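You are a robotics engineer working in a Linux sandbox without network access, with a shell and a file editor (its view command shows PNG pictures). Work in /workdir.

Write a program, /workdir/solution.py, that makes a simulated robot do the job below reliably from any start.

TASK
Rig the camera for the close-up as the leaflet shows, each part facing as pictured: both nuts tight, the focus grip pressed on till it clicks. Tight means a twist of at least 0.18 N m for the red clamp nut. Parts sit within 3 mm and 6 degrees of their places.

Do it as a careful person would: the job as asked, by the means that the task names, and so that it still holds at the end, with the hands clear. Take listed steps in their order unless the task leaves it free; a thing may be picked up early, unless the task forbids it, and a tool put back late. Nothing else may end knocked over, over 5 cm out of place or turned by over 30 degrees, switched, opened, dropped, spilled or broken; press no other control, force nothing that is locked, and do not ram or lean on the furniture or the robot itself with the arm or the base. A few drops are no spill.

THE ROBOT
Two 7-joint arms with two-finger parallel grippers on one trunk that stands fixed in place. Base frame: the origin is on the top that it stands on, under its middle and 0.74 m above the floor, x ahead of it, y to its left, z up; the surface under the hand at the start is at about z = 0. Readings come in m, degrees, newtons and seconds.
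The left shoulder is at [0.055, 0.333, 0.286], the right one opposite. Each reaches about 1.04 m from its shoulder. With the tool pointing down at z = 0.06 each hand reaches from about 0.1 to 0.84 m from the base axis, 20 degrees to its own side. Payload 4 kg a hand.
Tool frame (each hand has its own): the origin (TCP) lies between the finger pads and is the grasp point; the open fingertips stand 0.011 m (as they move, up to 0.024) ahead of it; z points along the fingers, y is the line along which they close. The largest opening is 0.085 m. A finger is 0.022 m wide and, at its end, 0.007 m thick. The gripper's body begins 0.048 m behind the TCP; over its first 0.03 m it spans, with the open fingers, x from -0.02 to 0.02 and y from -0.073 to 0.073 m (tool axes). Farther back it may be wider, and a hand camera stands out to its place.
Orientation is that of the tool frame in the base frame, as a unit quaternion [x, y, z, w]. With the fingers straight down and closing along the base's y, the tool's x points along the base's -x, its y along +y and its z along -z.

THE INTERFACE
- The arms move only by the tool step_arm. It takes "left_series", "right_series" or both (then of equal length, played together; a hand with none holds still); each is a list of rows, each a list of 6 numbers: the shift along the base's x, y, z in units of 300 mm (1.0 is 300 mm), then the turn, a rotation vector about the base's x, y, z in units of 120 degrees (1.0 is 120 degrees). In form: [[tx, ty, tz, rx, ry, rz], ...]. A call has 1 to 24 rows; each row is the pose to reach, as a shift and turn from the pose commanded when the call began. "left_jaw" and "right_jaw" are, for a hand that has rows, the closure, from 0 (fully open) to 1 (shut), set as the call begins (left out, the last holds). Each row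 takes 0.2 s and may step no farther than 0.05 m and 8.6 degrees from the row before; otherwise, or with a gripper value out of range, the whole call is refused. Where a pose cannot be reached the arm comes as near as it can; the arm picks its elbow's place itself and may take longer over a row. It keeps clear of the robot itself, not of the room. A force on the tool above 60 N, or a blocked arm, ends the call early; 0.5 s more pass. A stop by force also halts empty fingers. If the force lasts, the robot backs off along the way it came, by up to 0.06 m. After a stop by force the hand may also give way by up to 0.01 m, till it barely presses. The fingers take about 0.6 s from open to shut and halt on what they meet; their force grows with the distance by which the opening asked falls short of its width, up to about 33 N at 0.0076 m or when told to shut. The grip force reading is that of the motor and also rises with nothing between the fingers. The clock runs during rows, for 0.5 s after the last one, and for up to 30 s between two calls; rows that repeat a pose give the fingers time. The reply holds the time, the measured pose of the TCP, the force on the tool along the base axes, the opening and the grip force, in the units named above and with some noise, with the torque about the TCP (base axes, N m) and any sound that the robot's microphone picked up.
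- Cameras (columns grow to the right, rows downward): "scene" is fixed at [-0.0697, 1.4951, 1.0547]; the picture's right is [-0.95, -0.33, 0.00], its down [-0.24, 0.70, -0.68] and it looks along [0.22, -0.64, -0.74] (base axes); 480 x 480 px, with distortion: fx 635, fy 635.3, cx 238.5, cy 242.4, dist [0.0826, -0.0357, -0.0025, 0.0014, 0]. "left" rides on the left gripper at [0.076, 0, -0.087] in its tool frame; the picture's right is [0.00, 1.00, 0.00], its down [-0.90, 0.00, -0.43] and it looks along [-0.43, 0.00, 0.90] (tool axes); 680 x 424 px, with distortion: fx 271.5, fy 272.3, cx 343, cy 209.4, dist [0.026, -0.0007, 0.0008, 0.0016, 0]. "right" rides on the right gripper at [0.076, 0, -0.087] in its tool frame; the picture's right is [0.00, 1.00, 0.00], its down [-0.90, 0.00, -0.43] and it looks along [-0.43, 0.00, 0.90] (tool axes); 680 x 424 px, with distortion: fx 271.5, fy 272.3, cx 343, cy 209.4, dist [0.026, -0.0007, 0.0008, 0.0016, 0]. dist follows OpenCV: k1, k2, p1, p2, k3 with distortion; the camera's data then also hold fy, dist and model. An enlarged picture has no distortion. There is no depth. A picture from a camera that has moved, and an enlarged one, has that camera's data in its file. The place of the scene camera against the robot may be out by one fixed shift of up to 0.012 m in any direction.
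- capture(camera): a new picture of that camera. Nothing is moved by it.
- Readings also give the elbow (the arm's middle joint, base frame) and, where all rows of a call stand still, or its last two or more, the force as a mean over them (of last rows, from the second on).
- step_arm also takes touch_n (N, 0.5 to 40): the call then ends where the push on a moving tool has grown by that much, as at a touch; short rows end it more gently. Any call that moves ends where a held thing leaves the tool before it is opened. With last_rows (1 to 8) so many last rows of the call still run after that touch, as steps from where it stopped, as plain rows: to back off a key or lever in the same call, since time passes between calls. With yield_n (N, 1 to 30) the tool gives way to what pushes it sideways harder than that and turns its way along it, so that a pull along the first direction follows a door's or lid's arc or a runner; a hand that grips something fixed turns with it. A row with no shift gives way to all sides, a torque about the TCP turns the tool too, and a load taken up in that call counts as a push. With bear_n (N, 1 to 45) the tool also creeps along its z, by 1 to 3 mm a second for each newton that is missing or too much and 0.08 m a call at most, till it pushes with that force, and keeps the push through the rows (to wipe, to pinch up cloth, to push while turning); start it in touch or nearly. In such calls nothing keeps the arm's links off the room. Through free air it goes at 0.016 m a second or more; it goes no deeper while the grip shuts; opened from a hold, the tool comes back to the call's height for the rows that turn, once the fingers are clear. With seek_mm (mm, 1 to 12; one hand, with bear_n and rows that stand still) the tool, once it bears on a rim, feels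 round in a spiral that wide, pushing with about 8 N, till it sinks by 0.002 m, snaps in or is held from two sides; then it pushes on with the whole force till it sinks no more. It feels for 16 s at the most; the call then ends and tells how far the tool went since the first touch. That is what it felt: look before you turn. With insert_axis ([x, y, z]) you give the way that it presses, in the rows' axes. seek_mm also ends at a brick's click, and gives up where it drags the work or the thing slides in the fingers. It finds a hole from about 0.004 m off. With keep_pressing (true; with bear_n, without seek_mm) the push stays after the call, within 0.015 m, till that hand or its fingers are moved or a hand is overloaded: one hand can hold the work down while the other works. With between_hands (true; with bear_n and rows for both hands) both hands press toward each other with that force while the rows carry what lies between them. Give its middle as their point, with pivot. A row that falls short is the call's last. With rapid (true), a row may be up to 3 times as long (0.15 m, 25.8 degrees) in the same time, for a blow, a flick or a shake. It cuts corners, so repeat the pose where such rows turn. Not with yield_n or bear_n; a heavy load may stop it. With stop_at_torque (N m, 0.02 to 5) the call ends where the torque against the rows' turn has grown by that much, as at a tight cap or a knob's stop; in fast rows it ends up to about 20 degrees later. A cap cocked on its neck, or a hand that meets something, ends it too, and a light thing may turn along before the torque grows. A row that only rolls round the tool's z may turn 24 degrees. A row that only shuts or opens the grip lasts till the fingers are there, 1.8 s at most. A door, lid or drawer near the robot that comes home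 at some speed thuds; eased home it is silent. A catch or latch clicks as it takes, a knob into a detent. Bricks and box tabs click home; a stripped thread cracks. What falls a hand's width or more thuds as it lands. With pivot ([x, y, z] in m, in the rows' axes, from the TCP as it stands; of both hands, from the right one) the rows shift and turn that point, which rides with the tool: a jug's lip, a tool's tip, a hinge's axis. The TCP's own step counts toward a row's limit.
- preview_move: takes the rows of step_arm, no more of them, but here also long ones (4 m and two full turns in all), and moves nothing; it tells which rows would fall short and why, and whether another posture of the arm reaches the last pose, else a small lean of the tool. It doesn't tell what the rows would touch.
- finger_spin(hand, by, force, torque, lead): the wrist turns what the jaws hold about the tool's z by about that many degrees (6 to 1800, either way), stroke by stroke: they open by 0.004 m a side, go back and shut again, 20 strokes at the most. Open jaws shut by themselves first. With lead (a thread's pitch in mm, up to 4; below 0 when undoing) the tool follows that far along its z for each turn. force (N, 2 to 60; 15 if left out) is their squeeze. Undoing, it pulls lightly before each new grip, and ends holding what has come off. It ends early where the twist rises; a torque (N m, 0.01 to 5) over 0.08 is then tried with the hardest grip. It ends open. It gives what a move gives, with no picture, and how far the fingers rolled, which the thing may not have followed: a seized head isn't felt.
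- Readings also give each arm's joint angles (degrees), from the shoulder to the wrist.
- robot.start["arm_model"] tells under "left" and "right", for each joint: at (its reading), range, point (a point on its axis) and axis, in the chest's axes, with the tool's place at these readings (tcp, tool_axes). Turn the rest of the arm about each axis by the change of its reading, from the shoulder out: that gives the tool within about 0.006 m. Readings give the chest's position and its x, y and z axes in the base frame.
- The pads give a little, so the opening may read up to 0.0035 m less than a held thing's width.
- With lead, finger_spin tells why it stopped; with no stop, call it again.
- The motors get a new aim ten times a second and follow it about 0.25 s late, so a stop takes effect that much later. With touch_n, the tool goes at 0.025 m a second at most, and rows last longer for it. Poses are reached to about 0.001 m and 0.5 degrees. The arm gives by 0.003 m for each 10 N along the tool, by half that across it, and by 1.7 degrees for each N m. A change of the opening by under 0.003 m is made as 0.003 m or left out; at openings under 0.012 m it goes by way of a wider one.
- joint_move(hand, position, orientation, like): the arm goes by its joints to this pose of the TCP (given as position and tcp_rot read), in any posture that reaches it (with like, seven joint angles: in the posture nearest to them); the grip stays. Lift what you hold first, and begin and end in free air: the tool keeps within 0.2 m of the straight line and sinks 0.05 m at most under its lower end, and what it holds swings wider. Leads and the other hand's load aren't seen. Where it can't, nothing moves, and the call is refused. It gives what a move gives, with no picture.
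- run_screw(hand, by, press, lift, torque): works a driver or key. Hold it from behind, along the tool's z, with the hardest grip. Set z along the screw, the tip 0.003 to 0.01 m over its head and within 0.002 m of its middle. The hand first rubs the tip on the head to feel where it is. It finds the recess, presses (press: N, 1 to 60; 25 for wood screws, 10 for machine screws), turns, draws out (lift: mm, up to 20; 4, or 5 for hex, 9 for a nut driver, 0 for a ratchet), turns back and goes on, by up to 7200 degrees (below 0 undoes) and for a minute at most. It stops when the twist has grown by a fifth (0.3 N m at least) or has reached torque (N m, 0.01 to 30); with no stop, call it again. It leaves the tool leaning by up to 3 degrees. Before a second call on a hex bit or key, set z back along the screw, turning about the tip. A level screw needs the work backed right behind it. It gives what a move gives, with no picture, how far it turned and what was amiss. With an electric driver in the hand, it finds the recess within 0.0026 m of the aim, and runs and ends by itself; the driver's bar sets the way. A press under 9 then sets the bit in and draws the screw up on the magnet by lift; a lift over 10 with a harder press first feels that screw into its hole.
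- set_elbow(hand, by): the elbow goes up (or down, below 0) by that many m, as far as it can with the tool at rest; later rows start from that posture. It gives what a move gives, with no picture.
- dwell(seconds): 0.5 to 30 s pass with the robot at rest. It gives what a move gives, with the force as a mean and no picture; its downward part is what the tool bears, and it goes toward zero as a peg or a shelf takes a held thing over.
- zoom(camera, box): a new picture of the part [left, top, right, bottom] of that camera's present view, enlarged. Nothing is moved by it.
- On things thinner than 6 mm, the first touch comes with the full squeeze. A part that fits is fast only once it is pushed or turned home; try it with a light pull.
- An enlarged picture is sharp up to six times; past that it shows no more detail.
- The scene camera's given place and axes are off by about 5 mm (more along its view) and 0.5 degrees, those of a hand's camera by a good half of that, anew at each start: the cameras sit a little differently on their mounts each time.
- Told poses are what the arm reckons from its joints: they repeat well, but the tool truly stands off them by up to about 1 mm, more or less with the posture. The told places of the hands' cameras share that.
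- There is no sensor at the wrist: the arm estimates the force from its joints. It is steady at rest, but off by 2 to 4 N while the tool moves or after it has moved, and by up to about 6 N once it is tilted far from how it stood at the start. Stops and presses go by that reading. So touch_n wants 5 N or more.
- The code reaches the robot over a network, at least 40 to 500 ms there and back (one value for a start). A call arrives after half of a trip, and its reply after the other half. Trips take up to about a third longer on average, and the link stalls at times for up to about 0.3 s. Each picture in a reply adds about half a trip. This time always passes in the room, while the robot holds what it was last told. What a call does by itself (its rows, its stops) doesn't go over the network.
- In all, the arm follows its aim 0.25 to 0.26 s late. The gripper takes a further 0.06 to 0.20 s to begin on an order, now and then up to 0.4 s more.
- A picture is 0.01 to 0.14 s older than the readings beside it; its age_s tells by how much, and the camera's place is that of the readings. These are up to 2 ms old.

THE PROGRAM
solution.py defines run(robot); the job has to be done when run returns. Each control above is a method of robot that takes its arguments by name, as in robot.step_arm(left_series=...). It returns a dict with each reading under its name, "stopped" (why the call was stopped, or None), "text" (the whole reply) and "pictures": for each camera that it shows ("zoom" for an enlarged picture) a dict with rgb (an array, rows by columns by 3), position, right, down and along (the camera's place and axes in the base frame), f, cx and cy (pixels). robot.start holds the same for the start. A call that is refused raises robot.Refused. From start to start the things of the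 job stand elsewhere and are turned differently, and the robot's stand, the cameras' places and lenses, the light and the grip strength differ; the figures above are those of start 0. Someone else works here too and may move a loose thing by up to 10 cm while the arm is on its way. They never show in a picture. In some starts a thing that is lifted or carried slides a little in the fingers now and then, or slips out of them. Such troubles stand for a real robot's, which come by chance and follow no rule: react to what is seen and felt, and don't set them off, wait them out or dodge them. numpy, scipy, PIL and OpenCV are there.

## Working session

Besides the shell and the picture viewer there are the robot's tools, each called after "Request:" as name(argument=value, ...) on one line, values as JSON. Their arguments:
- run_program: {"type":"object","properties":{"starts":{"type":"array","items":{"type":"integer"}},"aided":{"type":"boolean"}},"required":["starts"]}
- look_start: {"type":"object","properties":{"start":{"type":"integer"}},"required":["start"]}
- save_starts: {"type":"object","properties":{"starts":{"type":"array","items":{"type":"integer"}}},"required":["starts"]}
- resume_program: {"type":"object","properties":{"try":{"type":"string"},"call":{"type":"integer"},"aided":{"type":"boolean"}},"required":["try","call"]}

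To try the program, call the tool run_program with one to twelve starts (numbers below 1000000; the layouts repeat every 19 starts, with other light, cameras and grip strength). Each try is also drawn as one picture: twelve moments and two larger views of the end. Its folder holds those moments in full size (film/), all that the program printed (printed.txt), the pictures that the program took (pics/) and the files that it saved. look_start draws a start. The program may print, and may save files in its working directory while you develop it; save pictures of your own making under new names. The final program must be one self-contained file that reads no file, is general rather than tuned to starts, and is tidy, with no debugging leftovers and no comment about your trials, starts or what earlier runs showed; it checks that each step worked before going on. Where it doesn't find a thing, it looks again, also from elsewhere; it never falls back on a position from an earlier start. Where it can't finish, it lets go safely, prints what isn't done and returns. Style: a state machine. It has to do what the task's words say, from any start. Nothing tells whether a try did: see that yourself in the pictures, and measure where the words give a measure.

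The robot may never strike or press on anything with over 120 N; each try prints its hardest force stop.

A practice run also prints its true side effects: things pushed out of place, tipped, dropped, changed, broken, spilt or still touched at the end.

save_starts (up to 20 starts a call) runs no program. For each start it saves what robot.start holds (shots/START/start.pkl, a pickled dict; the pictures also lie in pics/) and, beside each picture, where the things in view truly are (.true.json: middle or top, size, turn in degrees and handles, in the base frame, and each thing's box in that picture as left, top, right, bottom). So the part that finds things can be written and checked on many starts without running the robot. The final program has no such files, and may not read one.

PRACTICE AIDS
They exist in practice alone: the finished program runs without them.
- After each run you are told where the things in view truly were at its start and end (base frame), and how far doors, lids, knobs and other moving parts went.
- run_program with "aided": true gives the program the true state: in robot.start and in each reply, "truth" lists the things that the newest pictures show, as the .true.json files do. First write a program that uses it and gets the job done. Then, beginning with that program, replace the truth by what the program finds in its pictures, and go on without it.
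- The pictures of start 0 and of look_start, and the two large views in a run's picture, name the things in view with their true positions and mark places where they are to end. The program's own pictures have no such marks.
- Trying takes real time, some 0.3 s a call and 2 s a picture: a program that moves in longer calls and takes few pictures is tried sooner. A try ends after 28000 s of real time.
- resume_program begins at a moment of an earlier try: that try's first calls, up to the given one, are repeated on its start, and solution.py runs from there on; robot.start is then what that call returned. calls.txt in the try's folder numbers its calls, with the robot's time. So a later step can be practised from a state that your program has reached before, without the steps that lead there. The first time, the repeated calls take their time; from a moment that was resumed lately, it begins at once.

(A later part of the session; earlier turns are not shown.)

```bash
cd /workdir; cat w/src/60_planner.py
```

```text
# ---------------------------------------------------------------- planning

PITCHES = (0, 12, -12, 24, -24, 36, -36, 48, -48, 60)
LEANS = ((0, 0), (0, 15), (0, -15), (18, 0), (-18, 0), (0, 30), (0, -30), (33, 0), (-33, 0))
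CARRY_HEIGHT, BACK_OFF = 0.085, 0.08
STAGING = 3.0
PAD_POINTS = np.array(list(product(range(-10, 11, 5), [0], range(-13, 0, 3)))) * MM
# Openings to try: the margin on each side of the part (mm), the room that the hand needs (mm), and the cost.
PICK_MARGINS = ((9, 1.6, 0.0), (6, 1.6, 0.25), (4, 1.6, 0.5), (2.5, 1.0, 3.0))
RELEASE_MARGINS = ((4, 1.0, 0.0), (2.5, 1.0, 0.25))


@dataclass(frozen=True, eq=False)
class Grasp:
    """The tool's pose in a part's frame, and the part's width between the pads."""
    tool: np.ndarray
    width: float
    cost: float
    for_fitting: bool


@dataclass
class Access:
    """How the open hand gets to a grasp or away from it: its opening and the direction that leads away."""
    opening: float
    way: np.ndarray
    straight: float
    cost: float


@dataclass
class Move:
    """One pick and place; the seat is in the host's frame, or on the table if there is no host."""
    arm: Arm
    part: Thing
    grasp: Grasp
    entry: Access
    host: Thing
    seat: np.ndarray
    exit: Access
    cost: float

    @property
    def goal(self):
        return self.host.frame @ self.seat if self.host else self.seat


@lru_cache(maxsize=None)
def upright_grasps(kind):
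    """Grasps of a part that stands upright; a leaning hand keeps its fingertips at the hold's height."""
    traits, grasps = KINDS[kind], []
    for hold, yaw, pitch in product(traits.holds, range(0, 360, 180 if traits.period else 30), PITCHES):
        tip = fingertip(hold.width * MM)
        tool = tool_pose((0, 0, 0), hold.across + yaw, (0, pitch))
        lowest = apply(tool, [(x, 0, tip) for x in both(0.011)])[:, 2].min()
        contact = apply(tool, (-pitch / 48 * 6 * MM, 0, tip - 7 * MM))
        tool[:3, 3] = np.array([*hold.spot, hold.height]) * MM - (*contact[:2], lowest)
        grasps.append(Grasp(tool, hold.width * MM, hold.cost, abs(pitch) <= traits.pitch))
    return grasps


@lru_cache(maxsize=None)
def rolling_grasps(kind):
    """Grasps from all round a part, with fingertips that stay off the table on whichever face it lies."""
    traits, shape, grasps = KINDS[kind], SHAPES[kind], []
    for clasp in traits.clasps:
        tip, hand = fingertip(clasp.width * MM), gripper_shape(round(clasp.width) + 3)
        closing = (pose(yaw=90), np.eye(4), turn((1, 0, 0), 90))[clasp.axis]
        for yaw, pitch in product((0,) if traits.period or clasp.axis == 2 else range(0, 180, 30), range(-165, 181, 15)):
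            tool = pose(*np.array(clasp.middle) * MM, yaw) @ closing @ tool_pose((0, 0, 0), 0, (0, pitch)) @ pose(z=7 * MM - tip)
            while hand.distance(apply(inverse(tool), coarse_skin(shape))).min() < 0:
                tool = tool @ pose(z=-2 * MM)
            corners, way = apply(tool, [(x, 0, tip) for x in both(0.011)]), tool[:3, 2]
            tool[:3, 3] += (way < -0.1) * np.maximum(shape.low + 1.6 * MM - corners.min(0), 0)
            tool[:3, 3] -= (way > 0.1) * np.maximum(corners.max(0) - shape.high + 1.6 * MM, 0)
            pads = [apply(tool, PAD_POINTS + (0, y, tip)) for y in both(clasp.width / 2 * MM)]
            if min((shape.distance(pad) < 1.2 * MM).sum() for pad in pads) >= (1 if kind in CARDS else 7):
                fits = kind in CARDS and clasp is traits.clasps[0] and abs(pitch) <= 45
                grasps += [Grasp(tool @ pose(yaw=flip), clasp.width * MM, 0.5, fits) for flip in (0, 180)]
    return grasps


@lru_cache(maxsize=None)
def coarse_skin(shape):
    return shape.skin(0.012)


def lean_cost(tool):
    """What it costs to lean the hand so; infinite where it cannot lean that far."""
    lean = 180 - tilt_of(tool)
    return (lean / 26) ** 2 if lean < 62 and abs(tool[2, 1]) < 0.45 else math.inf


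class Planner:
    """Finds grasps, viewpoints and ways that the arms can take without touching anything."""

    def __init__(self, bench, arms):
        self.bench, self.arms = bench, arms
        self.rests = {arm: arm.tool for arm in arms}
        self.failed = []

    def grasps(self, kind):
        return upright_grasps(kind) + (rolling_grasps(kind) if kind in self.bench.fallen else [])

    def reaches(self, arm, tool):
        """Whether the arm can take the pose, clear of the resting arm and of what is tall."""
        links = arm.links(tool)
        if links is None:
            return False
        other = next(other for other in self.arms if other is not arm)
        resting = other.links(self.rests[other])
        if resting is not None and np.linalg.norm(links[:, None] - resting, axis=2).min() < 0.16:
            return False
        return nearest_gap(links[6:-5], self.bench.robot[:1] + self.bench.stands, 0.07) >= 0.07

    def gap(self, tool, width, solids, limit, spacing=3.5 * MM):
        """The hand's room among the solids, up to a limit; the robot's own body counts as wider."""
        pads, rest = (apply(tool, points) for points in hand_skin(round(width / MM), spacing))
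        if pads[:, 2].min() < 0.8 * MM or rest[:, 2].min() < 6 * MM:
            return -1.0
        return min(nearest_gap(pads, solids, limit), nearest_gap(rest, solids, limit + 3 * MM) - 2 * MM,
                   nearest_gap(rest, self.bench.robot, limit + 11 * MM) - 10 * MM)

    def access(self, arm, shape, frame, grasp, solids, margins, straight):
        """The best way to take a part at this pose, or to leave it there; it moves straight up for a stretch."""
        tool, load = frame @ grasp.tool, (shape, inverse(grasp.tool))

        def clear(poses, width, obstacles, need=MM):
            return all(self.reaches(arm, at) and self.gap(at, width, obstacles, need) >= need for at in poses)

        top = raised(tool, straight)
        if lean_cost(tool) == math.inf or not clear((tool, raised(tool, straight / 2), top), grasp.width, solids):
            return None
        ways = [way for way in (-tool[:3, 2], UP)[:2 if lean_cost(tool) > 0.02 else 1]
                if all(self.is_free(arm, raised(top, distance, way), grasp.width, solids, MM, load)
                       for distance in (0.02, 0.045, BACK_OFF))]
        roll = max(abs(arm.posture(tool)[0][6]) - 150, 0) / 20
        for margin, need, cost in margins:
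            opening = min(max(grasp.width + 2 * margin * MM, 0.0125), FULL_OPENING)
            for way in ways:
                poses = [raised(tool, distance, way) for distance in (0, 0.01, 0.025, 0.05, BACK_OFF)]
                if clear(poses, opening, solids + [(shape, frame)], need * MM):
                    tightness = 2 - self.gap(tool, opening, solids, 2 * need * MM) / (need * MM)
                    pads = apply(tool, hand_skin(round(opening / MM), 0.01)[0])
                    cluttered = self.bench.clutter.query(pads)[0].min() < 7 * MM
                    return Access(opening, way, straight, cost + lean_cost(tool) / 2 + 0.8 * tightness + 2 * cluttered + roll)
        return None

    def entry(self, arm, part, frame, grasp):
        if any(tried is grasp and by is arm and apart(at, frame)[0] < 0.01 for by, tried, at in self.failed):
            return None
        straight = KINDS[part.kind].guide * MM + 5 * MM if part.host else 0.022 if part.kind in CARDS else 0.012
        return self.access(arm, part.shape, frame, grasp, self.bench.solids(part), PICK_MARGINS, straight)

    def fittings(self, part, host, seat, keep=None):
        """The ways to put a part on its seat, cheapest first, each as a move without an entry."""
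        traits, solids, moves = KINDS[part.kind], self.bench.solids(part), []
        for arm in self.arms:
            for grasp in self.grasps(part.kind):
                if not grasp.for_fitting or keep and (arm, grasp) != keep:
                    continue
                for yaw in range(0, 360, traits.period or 30):
                    goal = raised(host.frame @ seat @ pose(yaw=yaw), traits.drop * MM)
                    access = self.access(arm, part.shape, goal, grasp, solids, RELEASE_MARGINS, (traits.guide + 15) * MM)
                    if access:
                        flipped = part.kind in CARDS and apart(part.frame, goal)[1] > 120
                        cost = grasp.cost + access.cost + 1.5 * flipped + 0.8 * (arm.side == 'right')
                        cost += abs(arm.posture(goal @ grasp.tool)[0][6]) / 90 * (part.kind == 'nut')
                        moves.append(Move(arm, part, grasp, None, host, seat @ pose(yaw=yaw), access, cost))
        return sorted(moves, key=lambda move: move.cost)

    def cheapest(self, fittings, frame, limit=math.inf):
        """The cheapest of the fittings that can start with the part at this pose."""
        best, entries = None, {}
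        for move in fittings:
            if move.cost >= limit:
                break
            if (move.arm, move.grasp) not in entries:
                entries[move.arm, move.grasp] = self.entry(move.arm, move.part, frame, move.grasp)
            entry = entries[move.arm, move.grasp]
            if entry and move.cost + entry.cost < limit:
                whole = replace(move, entry=entry, cost=move.cost + entry.cost)
                if self.can_carry(whole, frame):
                    best, limit = whole, whole.cost
        return best

    def staging(self, part, spin, cost_from, limit=math.inf):
        """A move that lays the part on bare table, turned by `spin`; cost_from(pose, limit) prices going on from there."""
        shape, solids, picks = part.shape, self.bench.solids(part), []
        resting = max(twins(part.kind, lying(part.kind, spin)), key=lambda twin: twin[2, :3] @ part.frame[2, :3])
        for arm, grasp in product(self.arms, self.grasps(part.kind)):
            entry = lean_cost(resting @ grasp.tool) < math.inf and self.entry(arm, part, part.frame, grasp)
            if entry:
                picks.append((STAGING + grasp.cost / 2 + entry.cost + 0.4 * (arm.side == 'right'), arm, grasp, entry))
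        picks = sorted(picks, key=lambda pick: pick[0] + lean_cost(resting @ pick[2].tool) / 2)[:6]
        floor = min((pick[0] + lean_cost(resting @ pick[2].tool) / 2 for pick in picks), default=math.inf)
        best, (spots, taken) = None, self.bench.free_spots(part)
        for spot, yaw in product(spots, range(0, 360, 45)):
            seat = pose(*spot, 0, yaw) @ resting
            if floor < limit and taken.query(apply(seat, coarse_skin(shape))[:, :2])[0].min() > 0.016:
                later = cost_from(seat, limit - floor)
                for cost, arm, grasp, entry in picks:
                    access = cost + later < limit and self.access(arm, shape, seat, grasp, solids, PICK_MARGINS, 0.012)
                    if access and cost + later + access.cost < limit:
                        move = Move(arm, part, grasp, entry, None, seat, access, cost + later + access.cost)
                        if self.can_carry(move, part.frame):
                            best, limit = move, move.cost - 0.3
        return best

    def plan(self, part, host, seat):
        """The next move that brings the part toward its seat, or None."""
        def cost_from(frame, limit):
            move = self.cheapest(fittings, frame, limit)
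            return move.cost if move else math.inf

        def cost_of_rolling(frame, _):
            rolls = [grasp for grasp in rolling_grasps(part.kind) if lean_cost(grasp.tool) < math.inf]
            entries = (self.entry(arm, part, frame, grasp) for arm, grasp in product(self.arms, rolls))
            return min((entry.cost for entry in entries if entry), default=math.inf)

        kind, fittings = part.kind, self.fittings(part, host, seat)
        direct = self.cheapest(fittings, part.frame)
        fallen = kind in self.bench.fallen and tilt_of(part.frame) > 30
        if not fittings or kind in CARDS and (direct or not fallen) or direct and direct.cost < fittings[0].cost + STAGING:
            return direct
        move = self.staging(part, ON_FRONT if kind in CARDS else STANDING, cost_from, direct.cost if direct else math.inf)
        if move or direct or not fallen:
            return move or direct
        moves = [(move.cost + 4 * (spin not in SIDES), move) for spin in KINDS[kind].falls
                 for move in [self.staging(part, spin, cost_of_rolling)] if move]
        return min(moves, key=lambda pair: pair[0])[1] if moves else None

    def clearing(self, part, host, seat):
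        """A move that takes a loose neighbour out of the way to the part or to its seat, or None."""
        places = np.array([part.centre, (host.frame @ seat)[:3, 3]])

        def nearness(point):
            return np.linalg.norm(places - point, axis=1).min()

        def cost_from(frame, _):
            return 0.0 if nearness(frame[:3, 3]) > 0.17 else math.inf

        loose = [thing for thing in self.bench.things
                 if thing is not part and not thing.host and KINDS[thing.kind].holds and thing.kind not in CARDS]
        for other in sorted(loose, key=lambda thing: nearness(thing.centre))[:4]:
            self.bench.things.remove(other)
            helps = self.plan(part, host, seat)
            self.bench.things.append(other)
            move = helps and self.staging(other, STANDING, cost_from)
            if move:
                return move
        return None

    def tipping_paths(self, part):
        """Places and shifts for the fingertips that tip a flat part off its edge, toward its underside first."""
        across = unit(np.cross(part.frame[:3, 1], UP))
        height = self.bench.top_of(part) - 5 * MM
        return [((*(apply(part.frame, (*np.array(hold.spot) * MM, 0.007)) - way * 0.026)[:2], height), way * 0.03)
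                for way in sorted((across, -across), key=lambda way: way @ part.frame[:3, 2])
                for hold in KINDS[part.kind].holds]

    def drawing_paths(self, part, skip):
        """Places and shifts for the fingertips that bear on a part and draw it into the open, but for the best few."""
        def tightness(length):
            end = skin[:, :2] + length[:2]
            return 0.3 * min(np.linalg.norm(spot - end.mean(0)) for spot in spots) - taken.query(end)[0].mean()

        skin, solids = apply(part.frame, part.shape.skin(0.004)), self.bench.solids(part)
        (spots, taken), snug = self.bench.free_spots(part), nearest_gap(skin, solids, 0.0) - 2 * MM
        lengths = [pose(yaw=yaw)[:3, 0] * distance for yaw in range(0, 360, 30) for distance in (0.015, 0.04)]
        lengths = sorted((length for length in lengths
                          if all(nearest_gap(skin + length * share, solids, 0.0) > snug for share in (0.3, 0.6, 1))),
                         key=tightness)
        places = []
        for offset in ((0, 0), (0.01, 0), (-0.01, 0), (0, 0.01), (0, -0.01)):
            under = np.linalg.norm(skin[:, :2] - part.centre[:2] - offset, axis=1) < 0.009
            places += [(*(part.centre[:2] + offset), skin[under, 2].max() - 2 * MM)] if under.any() else []
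        return [(place, length) for length in lengths[skip:] + lengths[:skip] for place in places]

    def stroke(self, part, skip):
        """The arm, the first pose and the shift of a free stroke with the shut fingertips over a part, or None."""
        on_edge = part.kind in ('clamp', 'bar') and tilt_of(part.frame) > 60
        solids, paths = self.bench.solids(part), self.tipping_paths(part) if on_edge else self.drawing_paths(part, skip)
        for (place, length), lean, roll, arm in product(paths, LEANS[:5], (0, 45, -45, 90, -90, 135, -135), self.arms):
            start = tool_pose(place, arm.polar(shift(place))[1] + 180 + roll, lean) @ pose(z=-fingertip(0))
            start = raised(start, place[2] - apply(start, hand_skin(0, 0.01)[0])[:, 2].min())
            poses = [shift(step) @ start for step in (length, length / 2, 0 * UP, 0.02 * UP, 0.04 * UP)]
            if all(self.is_free(arm, at, 0.0, solids, MM) for at in poses):
                return arm, start, length
        return None

    def is_free(self, arm, tool, width, solids, room, load=None):
        """Whether the hand, with its (shape, pose in the tool's frame) load, has this much room."""
        if not self.reaches(arm, tool) or self.gap(tool, width, solids, room, 0.01) < room:
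            return False
        return not load or nearest_gap(apply(tool @ load[1], coarse_skin(load[0])), solids, room) >= room

    def can_carry(self, move, frame):
        """Whether there is a free way for a move's part from this pose to its goal."""
        grasp, part = move.grasp, move.part
        start = raised(raised(frame @ grasp.tool, move.entry.straight), BACK_OFF / 2, move.entry.way)
        goal = raised(move.goal @ grasp.tool, move.exit.straight + 0.01)
        return bool(self.route(move.arm, start, goal, grasp.width, self.bench.solids(part), (part.shape, inverse(grasp.tool))))

    def route(self, arm, start, goal, width, solids, load=None):
        """Poses that lead up, round the shoulder and down to the goal, or None."""
        def free(poses, room):
            return all(self.is_free(arm, at, width, solids, room, load) for at in poses)

        def tops(end, height, shifts):
            """The poses that can be reached in a straight line from an end, higher and farther in or out."""
            hanging = end[2, 3] - apply(end @ load[1], load[0].corners)[:, 2].min() if load else 0.025
            radius, bearing, z, yaw, *lean = arm.polar(end)
            options = (arm.at_polar(radius + out, bearing, max(z, height + hanging), yaw, *(lean if abs(out) < 0.1 else ()))
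                       for out in shifts)
            return [top for top in options if free(between(end, top, 0.025), MM)]

        if apart(start, goal)[0] < 0.06 and apart(start, goal)[1] < 30 and free(between(start, goal, 0.01), 2 * MM):
            return between(start, goal, 0.03)
        for shifts in ((0,), (0, -0.06, 0.06, -0.15, 0.15)):
            for height in CARRY_HEIGHT + np.array([0, 0.03, 0.06, 0.09, 0.13, 0.17, 0.22]):
                for ends in product(tops(start, height, shifts), tops(goal, height, shifts)):
                    for bulge in (0, 0.07, -0.07, 0.14, -0.14):
                        fine = arm.swing(*ends, bulge, 0.5)
                        if all(arm.posture(at) for at in fine) and free(fine[1:-2], 0.012) and free(fine[:1] + fine[-2:], 3 * MM):
                            poses = between(start, ends[0], 0.04) + arm.swing(*ends, bulge) + between(ends[1], goal, 0.04)
                            return [at for at, last in zip(poses, [start] + poses) if not np.allclose(at, last)] or [goal]
        return None

    def vantage(self, arm, target, distance, yaw, solids, load=None):
        """A free pose from which the camera sees the target, as near as can be to the wish."""
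        wishes = [(farther / 0.04 + abs(aside) / 25 + math.hypot(*tilt) / 14, farther, aside, tilt)
                  for farther in (0, 0.04, 0.09) for aside in range(-40, 41, 20)
                  for tilt in LEANS]
        for _, farther, aside, tilt in sorted(wishes, key=lambda wish: wish[0]):
            tool = tool_pose(target, yaw + aside, tilt) @ pose(z=-distance - farther)
            if self.is_free(arm, tool, FULL_OPENING, solids, 0.014, load):
                return tool
        return None
```

```bash
cd /workdir; cat w/src/70_pilot.py
```

```text
# ---------------------------------------------------------------- moving and measuring

SURVEY_HEIGHT = 0.36
FIRST_STOPS = ((0.3, 60, 0), (0.55, 35, 12), (0.3, 10, 0), (0.55, -2, 12), (0.3, -35, 0))
MORE_STOPS = ((0.56, -35, 15), (0.68, -55, 25), (0.45, -68, 0), (0.53, 70, 12), (0.3, 100, 0))
TOUCH = 7.0

# How freely a fit may move a thing that is expected to be so.
ASSEMBLED = slack(1.5, 1.5, 0.5, 0.15, 0.15, 0.6)
MEASURED = slack(0.3, 0.3, 0.1, 0.2, 0.2, 0.4)
SEATED = slack(0.8, 0.8, 3, 1.5, 1.5, 1.5)
TIPPING = slack(0.3, 0.3, 2, 3, 3, 0.4)
GRIPPED = slack(2, 0.5, 0.4, 0.3, 0.7, 0.5)
CARRIED = slack(0.3, 0.3, 0.8, 0.3, 1.2, 0.4)

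# How a part may slide between the pads: down and aside (mm), round (degrees), the fit's freedom, and the doubt of it.
SLIDES = ([(down, 0, 0, slack(0.3, 0.3, 2, 0.3, 1, 0.4), 1.07) for down in (2.5, 5, 7.5, 10, 13, -3)]
          + [(0, aside, 0, slack(3, 0.3, 1, 0.3, 1, 0.4), 1.14) for aside in (-6, -3, 3, 6)]
          + [(down, 0, angle, slack(0.3, 0.3, 2, 0.3, 5, 0.4), 1.14) for down in (0, 4) for angle in (-12, -7, -3, 3, 7, 12)])


class Pilot:
    """Moves one arm at a time while the other rests, and measures things with its camera."""

    def __init__(self, robot):
        self.link = Link(robot)
        self.arms = [Arm(self.link, side) for side in ('left', 'right')]
        self.bench = Bench([arm.shoulder for arm in self.arms])
        self.planner = Planner(self.bench, self.arms)
        self.part, self.held = None, None

    def load(self):
        """The held part's shape and its pose in the tool's frame, or None."""
        return None if self.held is None else (self.part.shape, self.held)

    def obstacles(self, *without):
        return self.bench.solids(*without, *([] if self.held is None else [self.part]))

    def follow(self, poses, width=None, **options):
        stopped = self.arm.play(poses, width, **options)
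        if stopped:
            raise Setback(f'the {self.arm.side} arm stopped: {stopped}')

    def line(self, goal, pace=0.03, width=None, **options):
        """A straight move; pace is the length of a row."""
        self.follow(between(self.arm.aim, goal, pace), width, **options)

    def way_to(self, goal, opening=FULL_OPENING):
        """Poses that lead to the goal, if need be by the arm's rest pose; None if there is no free way."""
        def route(start, end):
            width = opening if self.held is None else self.arm.width
            return self.planner.route(self.arm, start, end, width, self.obstacles(), self.load())

        direct, rest = route(self.arm.aim, goal), self.planner.rests[self.arm]
        legs = [direct] if direct else [route(self.arm.aim, rest), route(rest, goal)]
        return sum(legs, []) if all(legs) else None

    def reach(self, goal, opening=FULL_OPENING):
        """Goes to the goal with the held part, or else at this opening; tells whether there was a free way."""
        poses = goal is not None and self.way_to(goal, opening)
        if poses:
            self.follow(poses, opening if self.held is None else None)
            self.arm.raise_elbow()
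        return bool(poses)

    def travel(self, goal, opening=FULL_OPENING):
        if not self.reach(goal, opening):
            raise Setback('there is no free way')

    def rest_pose(self, arm):
        """Folded and high: the left arm turned aside, the right one no farther than the kit needs."""
        if arm.side == 'left':
            return arm.at_polar(0.3, 100, SURVEY_HEIGHT, 280)
        aside = self.bench.sled.frame[1, 3] - 0.62 - arm.shoulder[1]
        bearing = math.degrees(math.asin(np.clip(aside / 0.27, -0.87, 0.77)))
        return arm.at_polar(0.27, bearing, SURVEY_HEIGHT, bearing + 180)

    def park(self):
        self.travel(self.planner.rests[self.arm])

    def use(self, arm):
        if arm is not self.arm:
            self.park()
            self.arm = arm
        if arm.is_twisted():
            self.park()
            arm.untwist()

    def fold(self):
        """Raises both hands and draws the right one in, before anything is known of the table."""
        for self.arm in self.arms[::-1]:
            place = self.arm.polar(self.arm.tool)
            place[2] = SURVEY_HEIGHT
            self.line(self.arm.at_polar(*place), 0.04, FULL_OPENING)
            if self.arm.side == 'right':
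                self.line(self.arm.at_polar(0.27, *place[1:]), 0.04)
            self.planner.rests[self.arm] = self.arm.tool

    def make_room(self):
        """Turns the right arm out of the kit's part of the table."""
        left, right = self.arms
        self.arm = right
        self.follow(right.swing(right.tool, self.rest_pose(right)))
        right.raise_elbow()
        self.arm = left
        self.planner.rests = {arm: self.rest_pose(arm) for arm in self.arms}

    def look(self, points=None, margin=0.012):
        view = self.arm.look(points, margin)
        view.blockers += self.bench.robot
        return view

    def look_at(self, thing, margin=0.012):
        return self.look(apply(thing.frame, thing.shape.corners), margin)

    def near_pads(self, frame):
        """The part's corners at this pose, as far as they lie near the pads."""
        return np.clip(apply(frame, self.part.shape.corners), *(self.arm.tool[:3, 3] + side for side in both(0.09)))

    def hide_load(self, view):
        """The view with the held part counted among what blocks it."""
        if self.held is None:
            return view
        blockers = view.blockers + [(self.part.shape, view.tool @ self.held)]
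        return View(view.rgb, view.frame, view.f, *view.centre, blockers, view.tool)

    def look_across(self, thing, tool, margin):
        """A picture of the thing with the hand turned a quarter from this pose, as a list of one or none."""
        roll = (self.arm.posture(tool) or [np.zeros(7)])[0][6] * self.arm.sign
        side = self.planner.vantage(self.arm, thing.centre, 0.11, yaw_and_lean(tool)[0] + math.copysign(90, roll),
                                    self.obstacles())
        return [self.look_at(thing, margin)] if self.reach(side) else []

    def tour(self, stops, turned=0):
        """Whole pictures from high stops (radius, bearing, lean) of the left arm that lie over the kit."""
        self.use(self.arms[0])
        views = []
        for radius, bearing, lean in stops:
            tool = self.arm.at_polar(radius, bearing, SURVEY_HEIGHT + 0.01, bearing + 180 + turned, 0, lean)
            over_kit = all(-0.4 < tool[1, 3] - sled.frame[1, 3] < 0.5 for sled in self.bench.all_of('sled'))
            if over_kit and self.planner.reaches(self.arm, tool) and self.reach(tool):
                views.append(self.look())
        return views

    def circle(self, target, distance, turns, points=None):
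        """Pictures of a place with the hand turned by each of the angles from its middle roll."""
        bearing, views = self.arm.polar(shift(target))[1], []
        for angle in turns:
            tool = self.planner.vantage(self.arm, target, distance, bearing + 180 + angle, self.obstacles(), self.load())
            if self.reach(tool):
                views.append(self.hide_load(self.look(points)))
        return views

    def calibrate_on(self, thing, earlier=()):
        """Finds how the camera sits on the hand, from pictures all round a thing."""
        height = self.bench.top_of(thing) - thing.centre[2]
        points = thing.centre + np.clip(apply(thing.frame, thing.shape.corners) - thing.centre, -0.08, 0.08)
        views = self.circle(thing.centre, height + 0.06, (-135, -45, 45, 135), points)
        views += self.circle(thing.centre, height + 0.17, (90, -90), points)
        if len(views) >= 3:
            frame, self.arm.correction = calibrate(
                self.bench.pieces(thing), thing.frame, views + list(earlier), self.arm.correction, 8 * MM,
                self.obstacles(*self.bench.family(thing)))
            thing.put(frame, thing.host)
            self.arm.calibrated = thing is self.bench.sled

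    def refit(self, thing, views, reach, freedom, *without):
        """Fits a thing with all that is mounted on it; gives its pose and the share of its edges that were found."""
        members = [member for member in self.bench.family(thing) if member not in without]
        pieces = [(member.shape, inverse(thing.frame) @ member.frame) for member in members]
        others = self.obstacles(*members)
        frame = fit(pieces, thing.frame, views, reach, freedom, others)
        found = edges_of(pieces, frame, views, MM, others)
        return frame, np.concatenate([edges.matched for edges in found]).mean() if found else 0.0

    def measure_sled(self, views, reach, *without):
        """Follows the sled where it has shifted a little; tells whether it was made out."""
        sled = self.bench.sled
        frame, share = self.refit(sled, views, reach, ASSEMBLED, *without)
        note('sled', share, difference(sled.frame, frame) * 1e3)
        if share > 0.4:
            sled.put(frame)
        return share > 0.4

    def find_sled(self):
        """Looks for the sled round the place where it last stood."""
        sled = self.bench.sled
        before, middle = sled.frame, sled.frame[:2, 3]
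        views = self.circle(sled.centre, self.bench.top_of(sled) + 0.15, (-80, 0, 80))
        guesses = Sweep(views, middle - 0.14, middle + 0.14, 0.17).search(sled.shape, np.eye(4), 360, 3)
        matches = []
        for guess in [before] + [frame for _, frame in guesses]:
            sled.put(guess)
            matches.append(self.refit(sled, views, 8 * MM, ON_TABLE))
        frame, share = max(matches, key=lambda match: match[1])
        note('find sled', share, difference(before, frame) * 1e3)
        sled.put(frame if share > 0.35 else before)
        if share <= 0.35:
            raise Setback('the sled is not in sight')

    def fit_load(self, view, held, reach, freedom):
        """Fits the held part, which turns about the pads; its pose is given and returned in the tool's frame."""
        pads = pose(z=fingertip(self.arm.width) - 8 * MM)
        pieces = [(self.part.shape, inverse(pads) @ held)]
        frame = fit(pieces, view.tool @ pads, [view], reach, freedom, self.obstacles(self.part), view.tool[:3, :3])
        return inverse(view.tool) @ frame @ inverse(pads) @ held

    def judge_load(self, view, held):
        return judge(self.part.shape, view.tool @ held, [view], self.obstacles(self.part))

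    def rate_load(self, view, held):
        """How well a picture bears out a pose in the hand, with weight on the edges that a slide would move."""
        edges = find_edges(view, self.part.shape, view.tool @ held, MM, self.obstacles(self.part))
        if edges is None:
            return 0.0
        telling, verdict = np.abs(edges.normals @ view.tool[:3, 1]) < 0.7, self.judge_load(view, held)
        return (verdict.edges + edges.matched[telling].sum() / (telling.sum() + 1)) * (0.3 + 0.7 * verdict.colours)

    def track_load(self, view):
        """The held part's pose in the tool's frame, where it may have slid; of a rod no end is in view."""
        best = self.fit_load(view, self.held, 1.5 * MM, CARRIED)
        rating, pads = self.rate_load(view, best), UP * (fingertip(self.arm.width) - 8 * MM)
        for down, aside, angle, freedom, doubt in SLIDES if self.part.kind != 'rod' else ():
            slide = shift((-view.tool[2, :3] * [down, 0, down] + [aside, 0, 0]) * MM)
            held = self.fit_load(view, swivelled(slide @ self.held, pads, (0, 1, 0), angle), 2.5 * MM, freedom)
            rival = self.rate_load(view, held) / doubt
            if rival > rating:
                best, rating = held, rival
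        note('load', self.judge_load(view, best), rating, (best[:3, 3] - self.held[:3, 3]) * 1e3, np.degrees(difference(self.held, best)[3:]))
        return best

    def is_tipped(self, bar, view):
        """Whether the bar has been pushed askew on its seat."""
        before, level = bar.frame, self.refit(bar, [view], 1.5 * MM, MEASURED)[1]
        fits = []
        for angle in (0, -4, 4, -8, 8):
            bar.put(before @ turn((1, 0, 0), angle), bar.host)
            fits.append(self.refit(bar, [view], 2.5 * MM, TIPPING))
        bar.put(before, bar.host)
        frame, share = max(fits, key=lambda pair: pair[1])
        note('bar', level, share, apart(before, frame))
        return apart(before, frame)[1] > 2.2 and share > level + 0.1

    def appraise(self, part, goal, views):
        """The verdict on a part that was left at its goal, and its pose: on its seat, or perched on the guides."""
        shape, others, guide = part.shape, self.obstacles(part), KINDS[part.kind].guide * MM
        starts = [raised(goal, guide * share) for share in (0.25, 0.5, 1)]
        for axis, sign in product((1,) if part.kind in ('rod', 'lens') else (0, 1), (-1, 1)):
            angle = min(math.degrees(guide / 1.5 / (shape.high - shape.low)[1 - axis]), 12)
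            starts.append(raised(goal, min(guide / 3, 8 * MM)) @ turn(np.eye(3)[axis], sign * angle))
        frames = [fit(alone(shape), goal, views, 3 * MM, SEATED, others)]
        frames += [fit(alone(shape), start, views, 5 * MM, ASKEW, others) for start in starts]
        seated, *rivals = [(judge(shape, frame, views, others), frame) for frame in frames]
        rival = max(rivals, key=lambda match: match[0].score)
        note('appraise', seated[0], (inverse(goal) @ seated[1])[:3, 3] * 1e3, rival[0], (inverse(goal) @ rival[1])[:3, 3] * 1e3, apart(goal, rival[1])[1])
        return rival if rival[0].edges > seated[0].edges + 0.1 and rival[0].score > seated[0].score else seated
```

```bash
cd /workdir; sed -n 1,260p w/src/80_job.py
```

```text
# ---------------------------------------------------------------- the job

HOSTS = {host for _, host, _ in LEAFLET}
FASTENED = ('nut', 'grip')
SURROUNDS = Shape([box(both(45), both(45), (-15, 20), DARK)]).corners
PINNED, PIN_TOUCH = ('clamp', 'nut', 'grip'), 15.0
FEELERS = ((0, 0), (0, 0), (1.1, 0), (-1.1, 0), (0, -0.9), (0, 0.9), (2.4, 0), (-2.4, 0), (1.2, -1.2), (-1.2, 1.2),
           (-1.2, -1.2), (1.2, 1.2), (4, 0), (-4, 0))
NUT_TORQUE, NUT_PITCH, PRESS_FORCE = 0.3, 1.0, 36.0
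DIP = 2 * MM
PATIENCE, MOST_ROUNDS, MOST_REVIEWS = 10, 24, 4


class Job(Pilot):
    """The state machine; each state is a method that returns the next state."""

    def __init__(self, robot):
        super().__init__(robot)
        self.fitted, self.origins = {}, {}
        self.step, self.move, self.lost_at = None, None, None
        self.setbacks, self.rounds, self.stalls, self.fastenings, self.reviews = (Counter() for _ in range(5))
        self.attempts, self.searches, self.review_due = 0, 0, False

    def run(self):
        state = self.survey
        while state:
            try:
                state = state()
            except Setback as setback:
                print(f'{state.__name__}: {setback}')
                self.setbacks[self.step] += 1
                state = self.recover if self.setbacks[self.step] < PATIENCE else self.finish

    # Finding things

    def survey(self):
        """Finds the sled and the kit, and how the left camera sits on its hand."""
        self.fold()
        views = self.tour(FIRST_STOPS, 40 * self.setbacks[None])
        shape = SHAPES['sled']
        guess = Sweep(views, (0.2, -0.1), (0.5, 0.8), 0.17).search(shape, np.eye(4), 360, 1)[0][1]
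        frame, self.arm.correction = calibrate(alone(shape), guess, views, self.arm.correction, 8 * MM)
        if judge(shape, frame, views).score < KINDS['sled'].proof:
            raise Setback('the sled is not in sight')
        self.bench.things = [Thing('sled', frame)]
        self.make_room()
        views += self.tour(MORE_STOPS)
        self.travel(tool_pose((frame[0, 3] + 0.05, frame[1, 3], SURVEY_HEIGHT), 180, (0, 30)))
        views.append(self.look())
        self.calibrate_on(self.bench.sled, views)
        self.bench.map_table(self.bench.recognise_all(views))
        return self.search if self.bench.lacks_parts() else self.choose

    def search(self):
        """Looks over the whole table for what is missing, from other sides than before."""
        self.searches += 1
        views = self.tour(FIRST_STOPS + MORE_STOPS, 70 * (-1) ** self.searches)
        for rack in self.bench.all_of('card rack') if any(self.bench.missing(kind) for kind in CARDS) else ():
            views += self.circle(rack.centre, 0.16, (-110, 0, 110), apply(rack.frame, rack.shape.corners * 1.5))
        self.bench.recognise_all(views, 0.8)
        note('searched', [kind for kind in KINDS if self.bench.missing(kind)])
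        if self.step is not None and not self.candidates():
            kind = LEAFLET[self.step][0]
            self.bench.fallen.add(kind)
            self.bench.recognise_all(views, 0.8)
            if not self.candidates():
                raise Setback(f'the {kind} is not in sight')
        return self.choose

    def lose(self, place, fallen):
        """Forgets where the part is, so that it will be looked for round this place."""
        self.bench.things.remove(self.part)
        self.held, self.lost_at = None, place * [1, 1, 0]
        if fallen:
            self.bench.fallen.add(self.part.kind)
            self.review_due = True

    def look_round(self):
        """Looks for a part round the place where it was lost."""
        place, self.lost_at = self.lost_at, None
        self.bench.refresh(self.circle(place, 0.2, (-110, 0, 110)), place, self.review_due)
        note('looked round', [kind for kind in KINDS if self.bench.missing(kind)], [(t.kind, t.centre * 1e3, tilt_of(t.frame)) for t in self.bench.all_of(self.part.kind)])
        return self.search if self.bench.lacks_parts() else self.choose

    # Choosing and taking a part

    def candidates(self):
        """The parts that could serve for the present step; one that already lies on the rig comes first."""
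        parts = [part for part in self.bench.all_of(LEAFLET[self.step][0]) if part not in self.fitted.values()]
        return [part for part in parts if part.host] or parts

    def choose(self):
        """Plans the next move toward the leaflet's first open step."""
        if self.lost_at is not None:
            return self.look_round
        if self.review_due and self.reviews[self.is_rigged()] < MOST_REVIEWS:
            return self.review
        self.step = next((step for step in range(len(LEAFLET)) if step not in self.fitted), None)
        self.rounds[self.step] += 1
        if self.step is None or self.rounds[self.step] > MOST_ROUNDS:
            return self.finish
        parts = self.candidates()
        if not parts:
            return self.search
        for self.part in parts:
            if self.is_home(self.part.frame):
                self.part.put(self.goal(), self.seat()[0])
                return self.examine
        moves = [move for move in (self.planner.plan(part, *self.seat()) for part in parts) if move]
        if not moves and self.setbacks[self.step]:
            moves = [move for move in (self.planner.clearing(part, *self.seat()) for part in parts) if move]
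        if not moves:
            self.planner.failed.clear()
            self.stalls[self.step] += 1
            if self.stalls[self.step] % 2 == 0 and not self.part.host:
                return self.drag
            if self.part.host:
                self.part.put(self.goal(), self.part.host)
            else:
                self.lose(self.part.centre, False)
            raise Setback(f'no hand can take the {self.part.kind}')
        self.move = min(moves, key=lambda move: move.cost)
        self.part = self.move.part
        self.use(self.move.arm)
        if not self.arm.calibrated:
            self.calibrate_on(self.bench.sled if self.move.host else self.part)
        return self.inspect

    def drag(self):
        """Shifts a part that no hand can take with the shut fingertips, and has it looked for again."""
        stroke = self.planner.stroke(self.part, (self.stalls[self.step] // 2 - 1) % 3)
        if stroke is None:
            raise Setback(f'no finger can get at the {self.part.kind}')
        arm, start, length = stroke
        self.use(arm)
        self.travel(raised(start, 0.04), 0.0)
        stopped = arm.play(between(arm.aim, start, 0.002), touch_n=2 * TOUCH)
        note('drag', arm.side, start[:3, 3] * 1e3, length * 1e3, 180 - tilt_of(start), stopped, (arm.tool - start)[:3, 3] * 1e3, arm.reading('wrist_force'))
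        stopped = arm.play(between(arm.aim, shift(length) @ arm.aim, 0.003), touch_n=2 * TOUCH)
        note('dragged', stopped, (arm.tool - start)[:3, 3] * 1e3, arm.reading('wrist_force'))
        self.line(raised(arm.aim, 0.06), 0.015)
        self.lose(self.part.centre + length, True)
        return self.choose

    def seat(self):
        """What the present step's part goes on, and its pose in that thing's frame."""
        _, host, place = LEAFLET[self.step]
        return self.bench.all_of(host)[0], shift(np.array(place) * MM)

    def goal(self):
        host, seat = self.seat()
        return host.frame @ seat

    def rule_out(self, frame, reason=''):
        """Keeps the planner from choosing the present grasp again at this pose of the part; gives the setback."""
        self.planner.failed.append((self.arm, self.move.grasp, frame))
        return Setback(reason)

    def inspect(self):
        """Measures the part closely, just before taking it."""
        move, part = self.move, self.part
        hover = raised(part.frame @ move.grasp.tool, BACK_OFF, move.entry.way)
        if not self.way_to(hover, move.entry.opening):
            raise self.rule_out(part.frame, f'there is no free way to the {part.kind}')
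        spins = not KINDS[part.kind].period and abs(part.frame[2, 2]) > 0.99
        views = [] if spins and not part.host and part.kind not in self.bench.fallen else self.look_across(part, hover, 0.02)
        self.travel(hover, move.entry.opening)
        views.append(self.look_at(part, 0.02))
        sweep = Sweep(views, part.centre - 0.04, part.centre + 0.04, 0.16)
        verdict, frame = self.bench.locate(part.kind, sweep, part)
        if part.host or part.kind in self.bench.fallen:
            verdict, frame = self.bench.locate_askew(part.kind, sweep, (verdict, frame), part)
            frame = foot_first(part, frame, views) if part.kind in BLOCKS else frame
        latest = judge(part.shape, frame, views[-1:], self.obstacles(part))
        note('inspect', verdict, latest, apart(frame, part.frame), frame[:3, 3] * 1e3)
        if verdict.score < 0.36 or verdict.colours < 0.3 or latest.score < 0.3:
            self.bench.rejected.append((part.kind, part.frame))
            self.lose(part.centre, part.host is not None)
            raise Setback(f'the {part.kind} is not where it was')
        if spins and frame[2, 2] * part.frame[2, 2] > 0.99:
            frame = swivelled(frame, frame[:3, 3], UP, yaw_of(part.frame) - yaw_of(frame))
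        distance, angle = apart(frame, part.frame)
        part.put(frame, part.host)
        move.entry = self.planner.entry(self.arm, part, frame, move.grasp)
        return self.grasp if move.entry and distance < 0.015 and angle < 20 else self.choose

    def grasp(self):
        """Closes the fingers on the part, down to its bed if it is a card that lies flat, and lifts it clear."""
        move, arm, part = self.move, self.arm, self.part
        flatness = part.frame[2, 0] if part.kind in CARDS else 0.0
        tool = raised(part.frame @ move.grasp.tool, -DIP * flatness * (abs(flatness) > 0.7), part.frame[:3, 0])
        self.line(raised(tool, BACK_OFF - 0.01, move.entry.way), width=move.entry.opening)
        stopped = arm.play(between(arm.aim, tool, 0.005), touch_n=TOUCH)
        if stopped and apart(arm.tool, tool)[0] > 2 * MM:
            raise self.rule_out(part.frame, f'the fingers met something on their way to the {part.kind}')
        arm.set_width(0)
        note('gripped', stopped, arm.width, arm.reading('grip_force'), difference(tool, arm.tool) * 1e3)
        if not self.is_gripped():
            raise self.rule_out(part.frame, f'the fingers did not close on the {part.kind}')
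        view = self.look(self.near_pads(part.frame))
        held = self.fit_load(view, inverse(tool) @ part.frame, 3 * MM, GRIPPED)
        note('in hand', self.judge_load(view, held), (held - inverse(tool) @ part.frame)[:3, 3] * 1e3, np.degrees(difference(inverse(tool) @ part.frame, held)[3:]))
        if self.judge_load(view, held).edges < 0.5 and self.setbacks[self.step] < 3:
            raise Setback(f'the {part.kind} does not sit in the hand as it should')
        self.held = held
        if not part.host:
            self.origins[part] = part.frame
        top = raised(arm.aim, move.entry.straight)
        self.follow(between(arm.aim, top, 0.008) + between(top, raised(top, BACK_OFF / 2, move.entry.way), 0.02))
        return self.carry

    def is_gripped(self):
        width = self.move.grasp.width
        return max(width - 4.5 * MM, 1.5 * MM) < self.arm.width < width + 2.5 * MM

    # Putting it in its place

    def seat_tool(self, height):
        """The tool's pose that holds the part this high over its goal."""
        return raised(self.move.goal, height) @ inverse(self.held)

    def mouth(self):
        """How high over its goal the part meets its guides."""
        return KINDS[self.part.kind].guide * MM if self.move.host else self.move.exit.straight - 6 * MM

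    def watch_load(self, *more):
        """A picture of the held part and of further points, and the part's pose in the hand by that picture."""
        if not self.is_gripped():
            raise Setback(f'the {self.part.kind} has left the hand')
        view = self.look(np.vstack([self.near_pads(self.arm.tool @ self.held), *more]))
        return view, self.track_load(view)

    def carry(self):
        """Brings the part high over its goal and makes sure of the sled and of the part's seat in the hand."""
        move, low = self.move, self.mouth() + 0.02
        over = self.bench.top_of(self.bench.sled, self.part) + 0.015 - move.goal[2, 3] - self.part.shape.low[2]
        high = move.host and over > low and self.planner.reaches(self.arm, self.seat_tool(over))
        self.travel(self.seat_tool(over if high else low))
        self.held = self.watch_load()[1]
        if move.host and not self.measure_sled([self.hide_load(self.look(apply(move.goal, SURROUNDS * 1.8)))], 5 * MM):
            self.find_sled()
            fittings = self.planner.fittings(self.part, *self.seat(), (self.arm, move.grasp))
            self.move = fittings[0] if fittings else self.way_back()
            self.travel(self.seat_tool(self.mouth() + 0.02))
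        self.line(self.seat_tool(self.mouth() + 0.02), 0.02)
        self.attempts = 0
        return self.align

    def way_back(self):
        """The move that returns the held part to where it was taken from, if the hand can; else the present move."""
        move, origin = self.move, self.origins[self.part]
        straight = 0.022 if self.part.kind in CARDS else 0.012
        access = self.planner.access(self.arm, self.part.shape, origin, move.grasp, self.obstacles(), PICK_MARGINS, straight)
        return replace(move, host=None, seat=origin, exit=access) if access else move

    def align(self):
        """Measures the held part and its seat in one picture, just above the guides."""
        move = self.move
```

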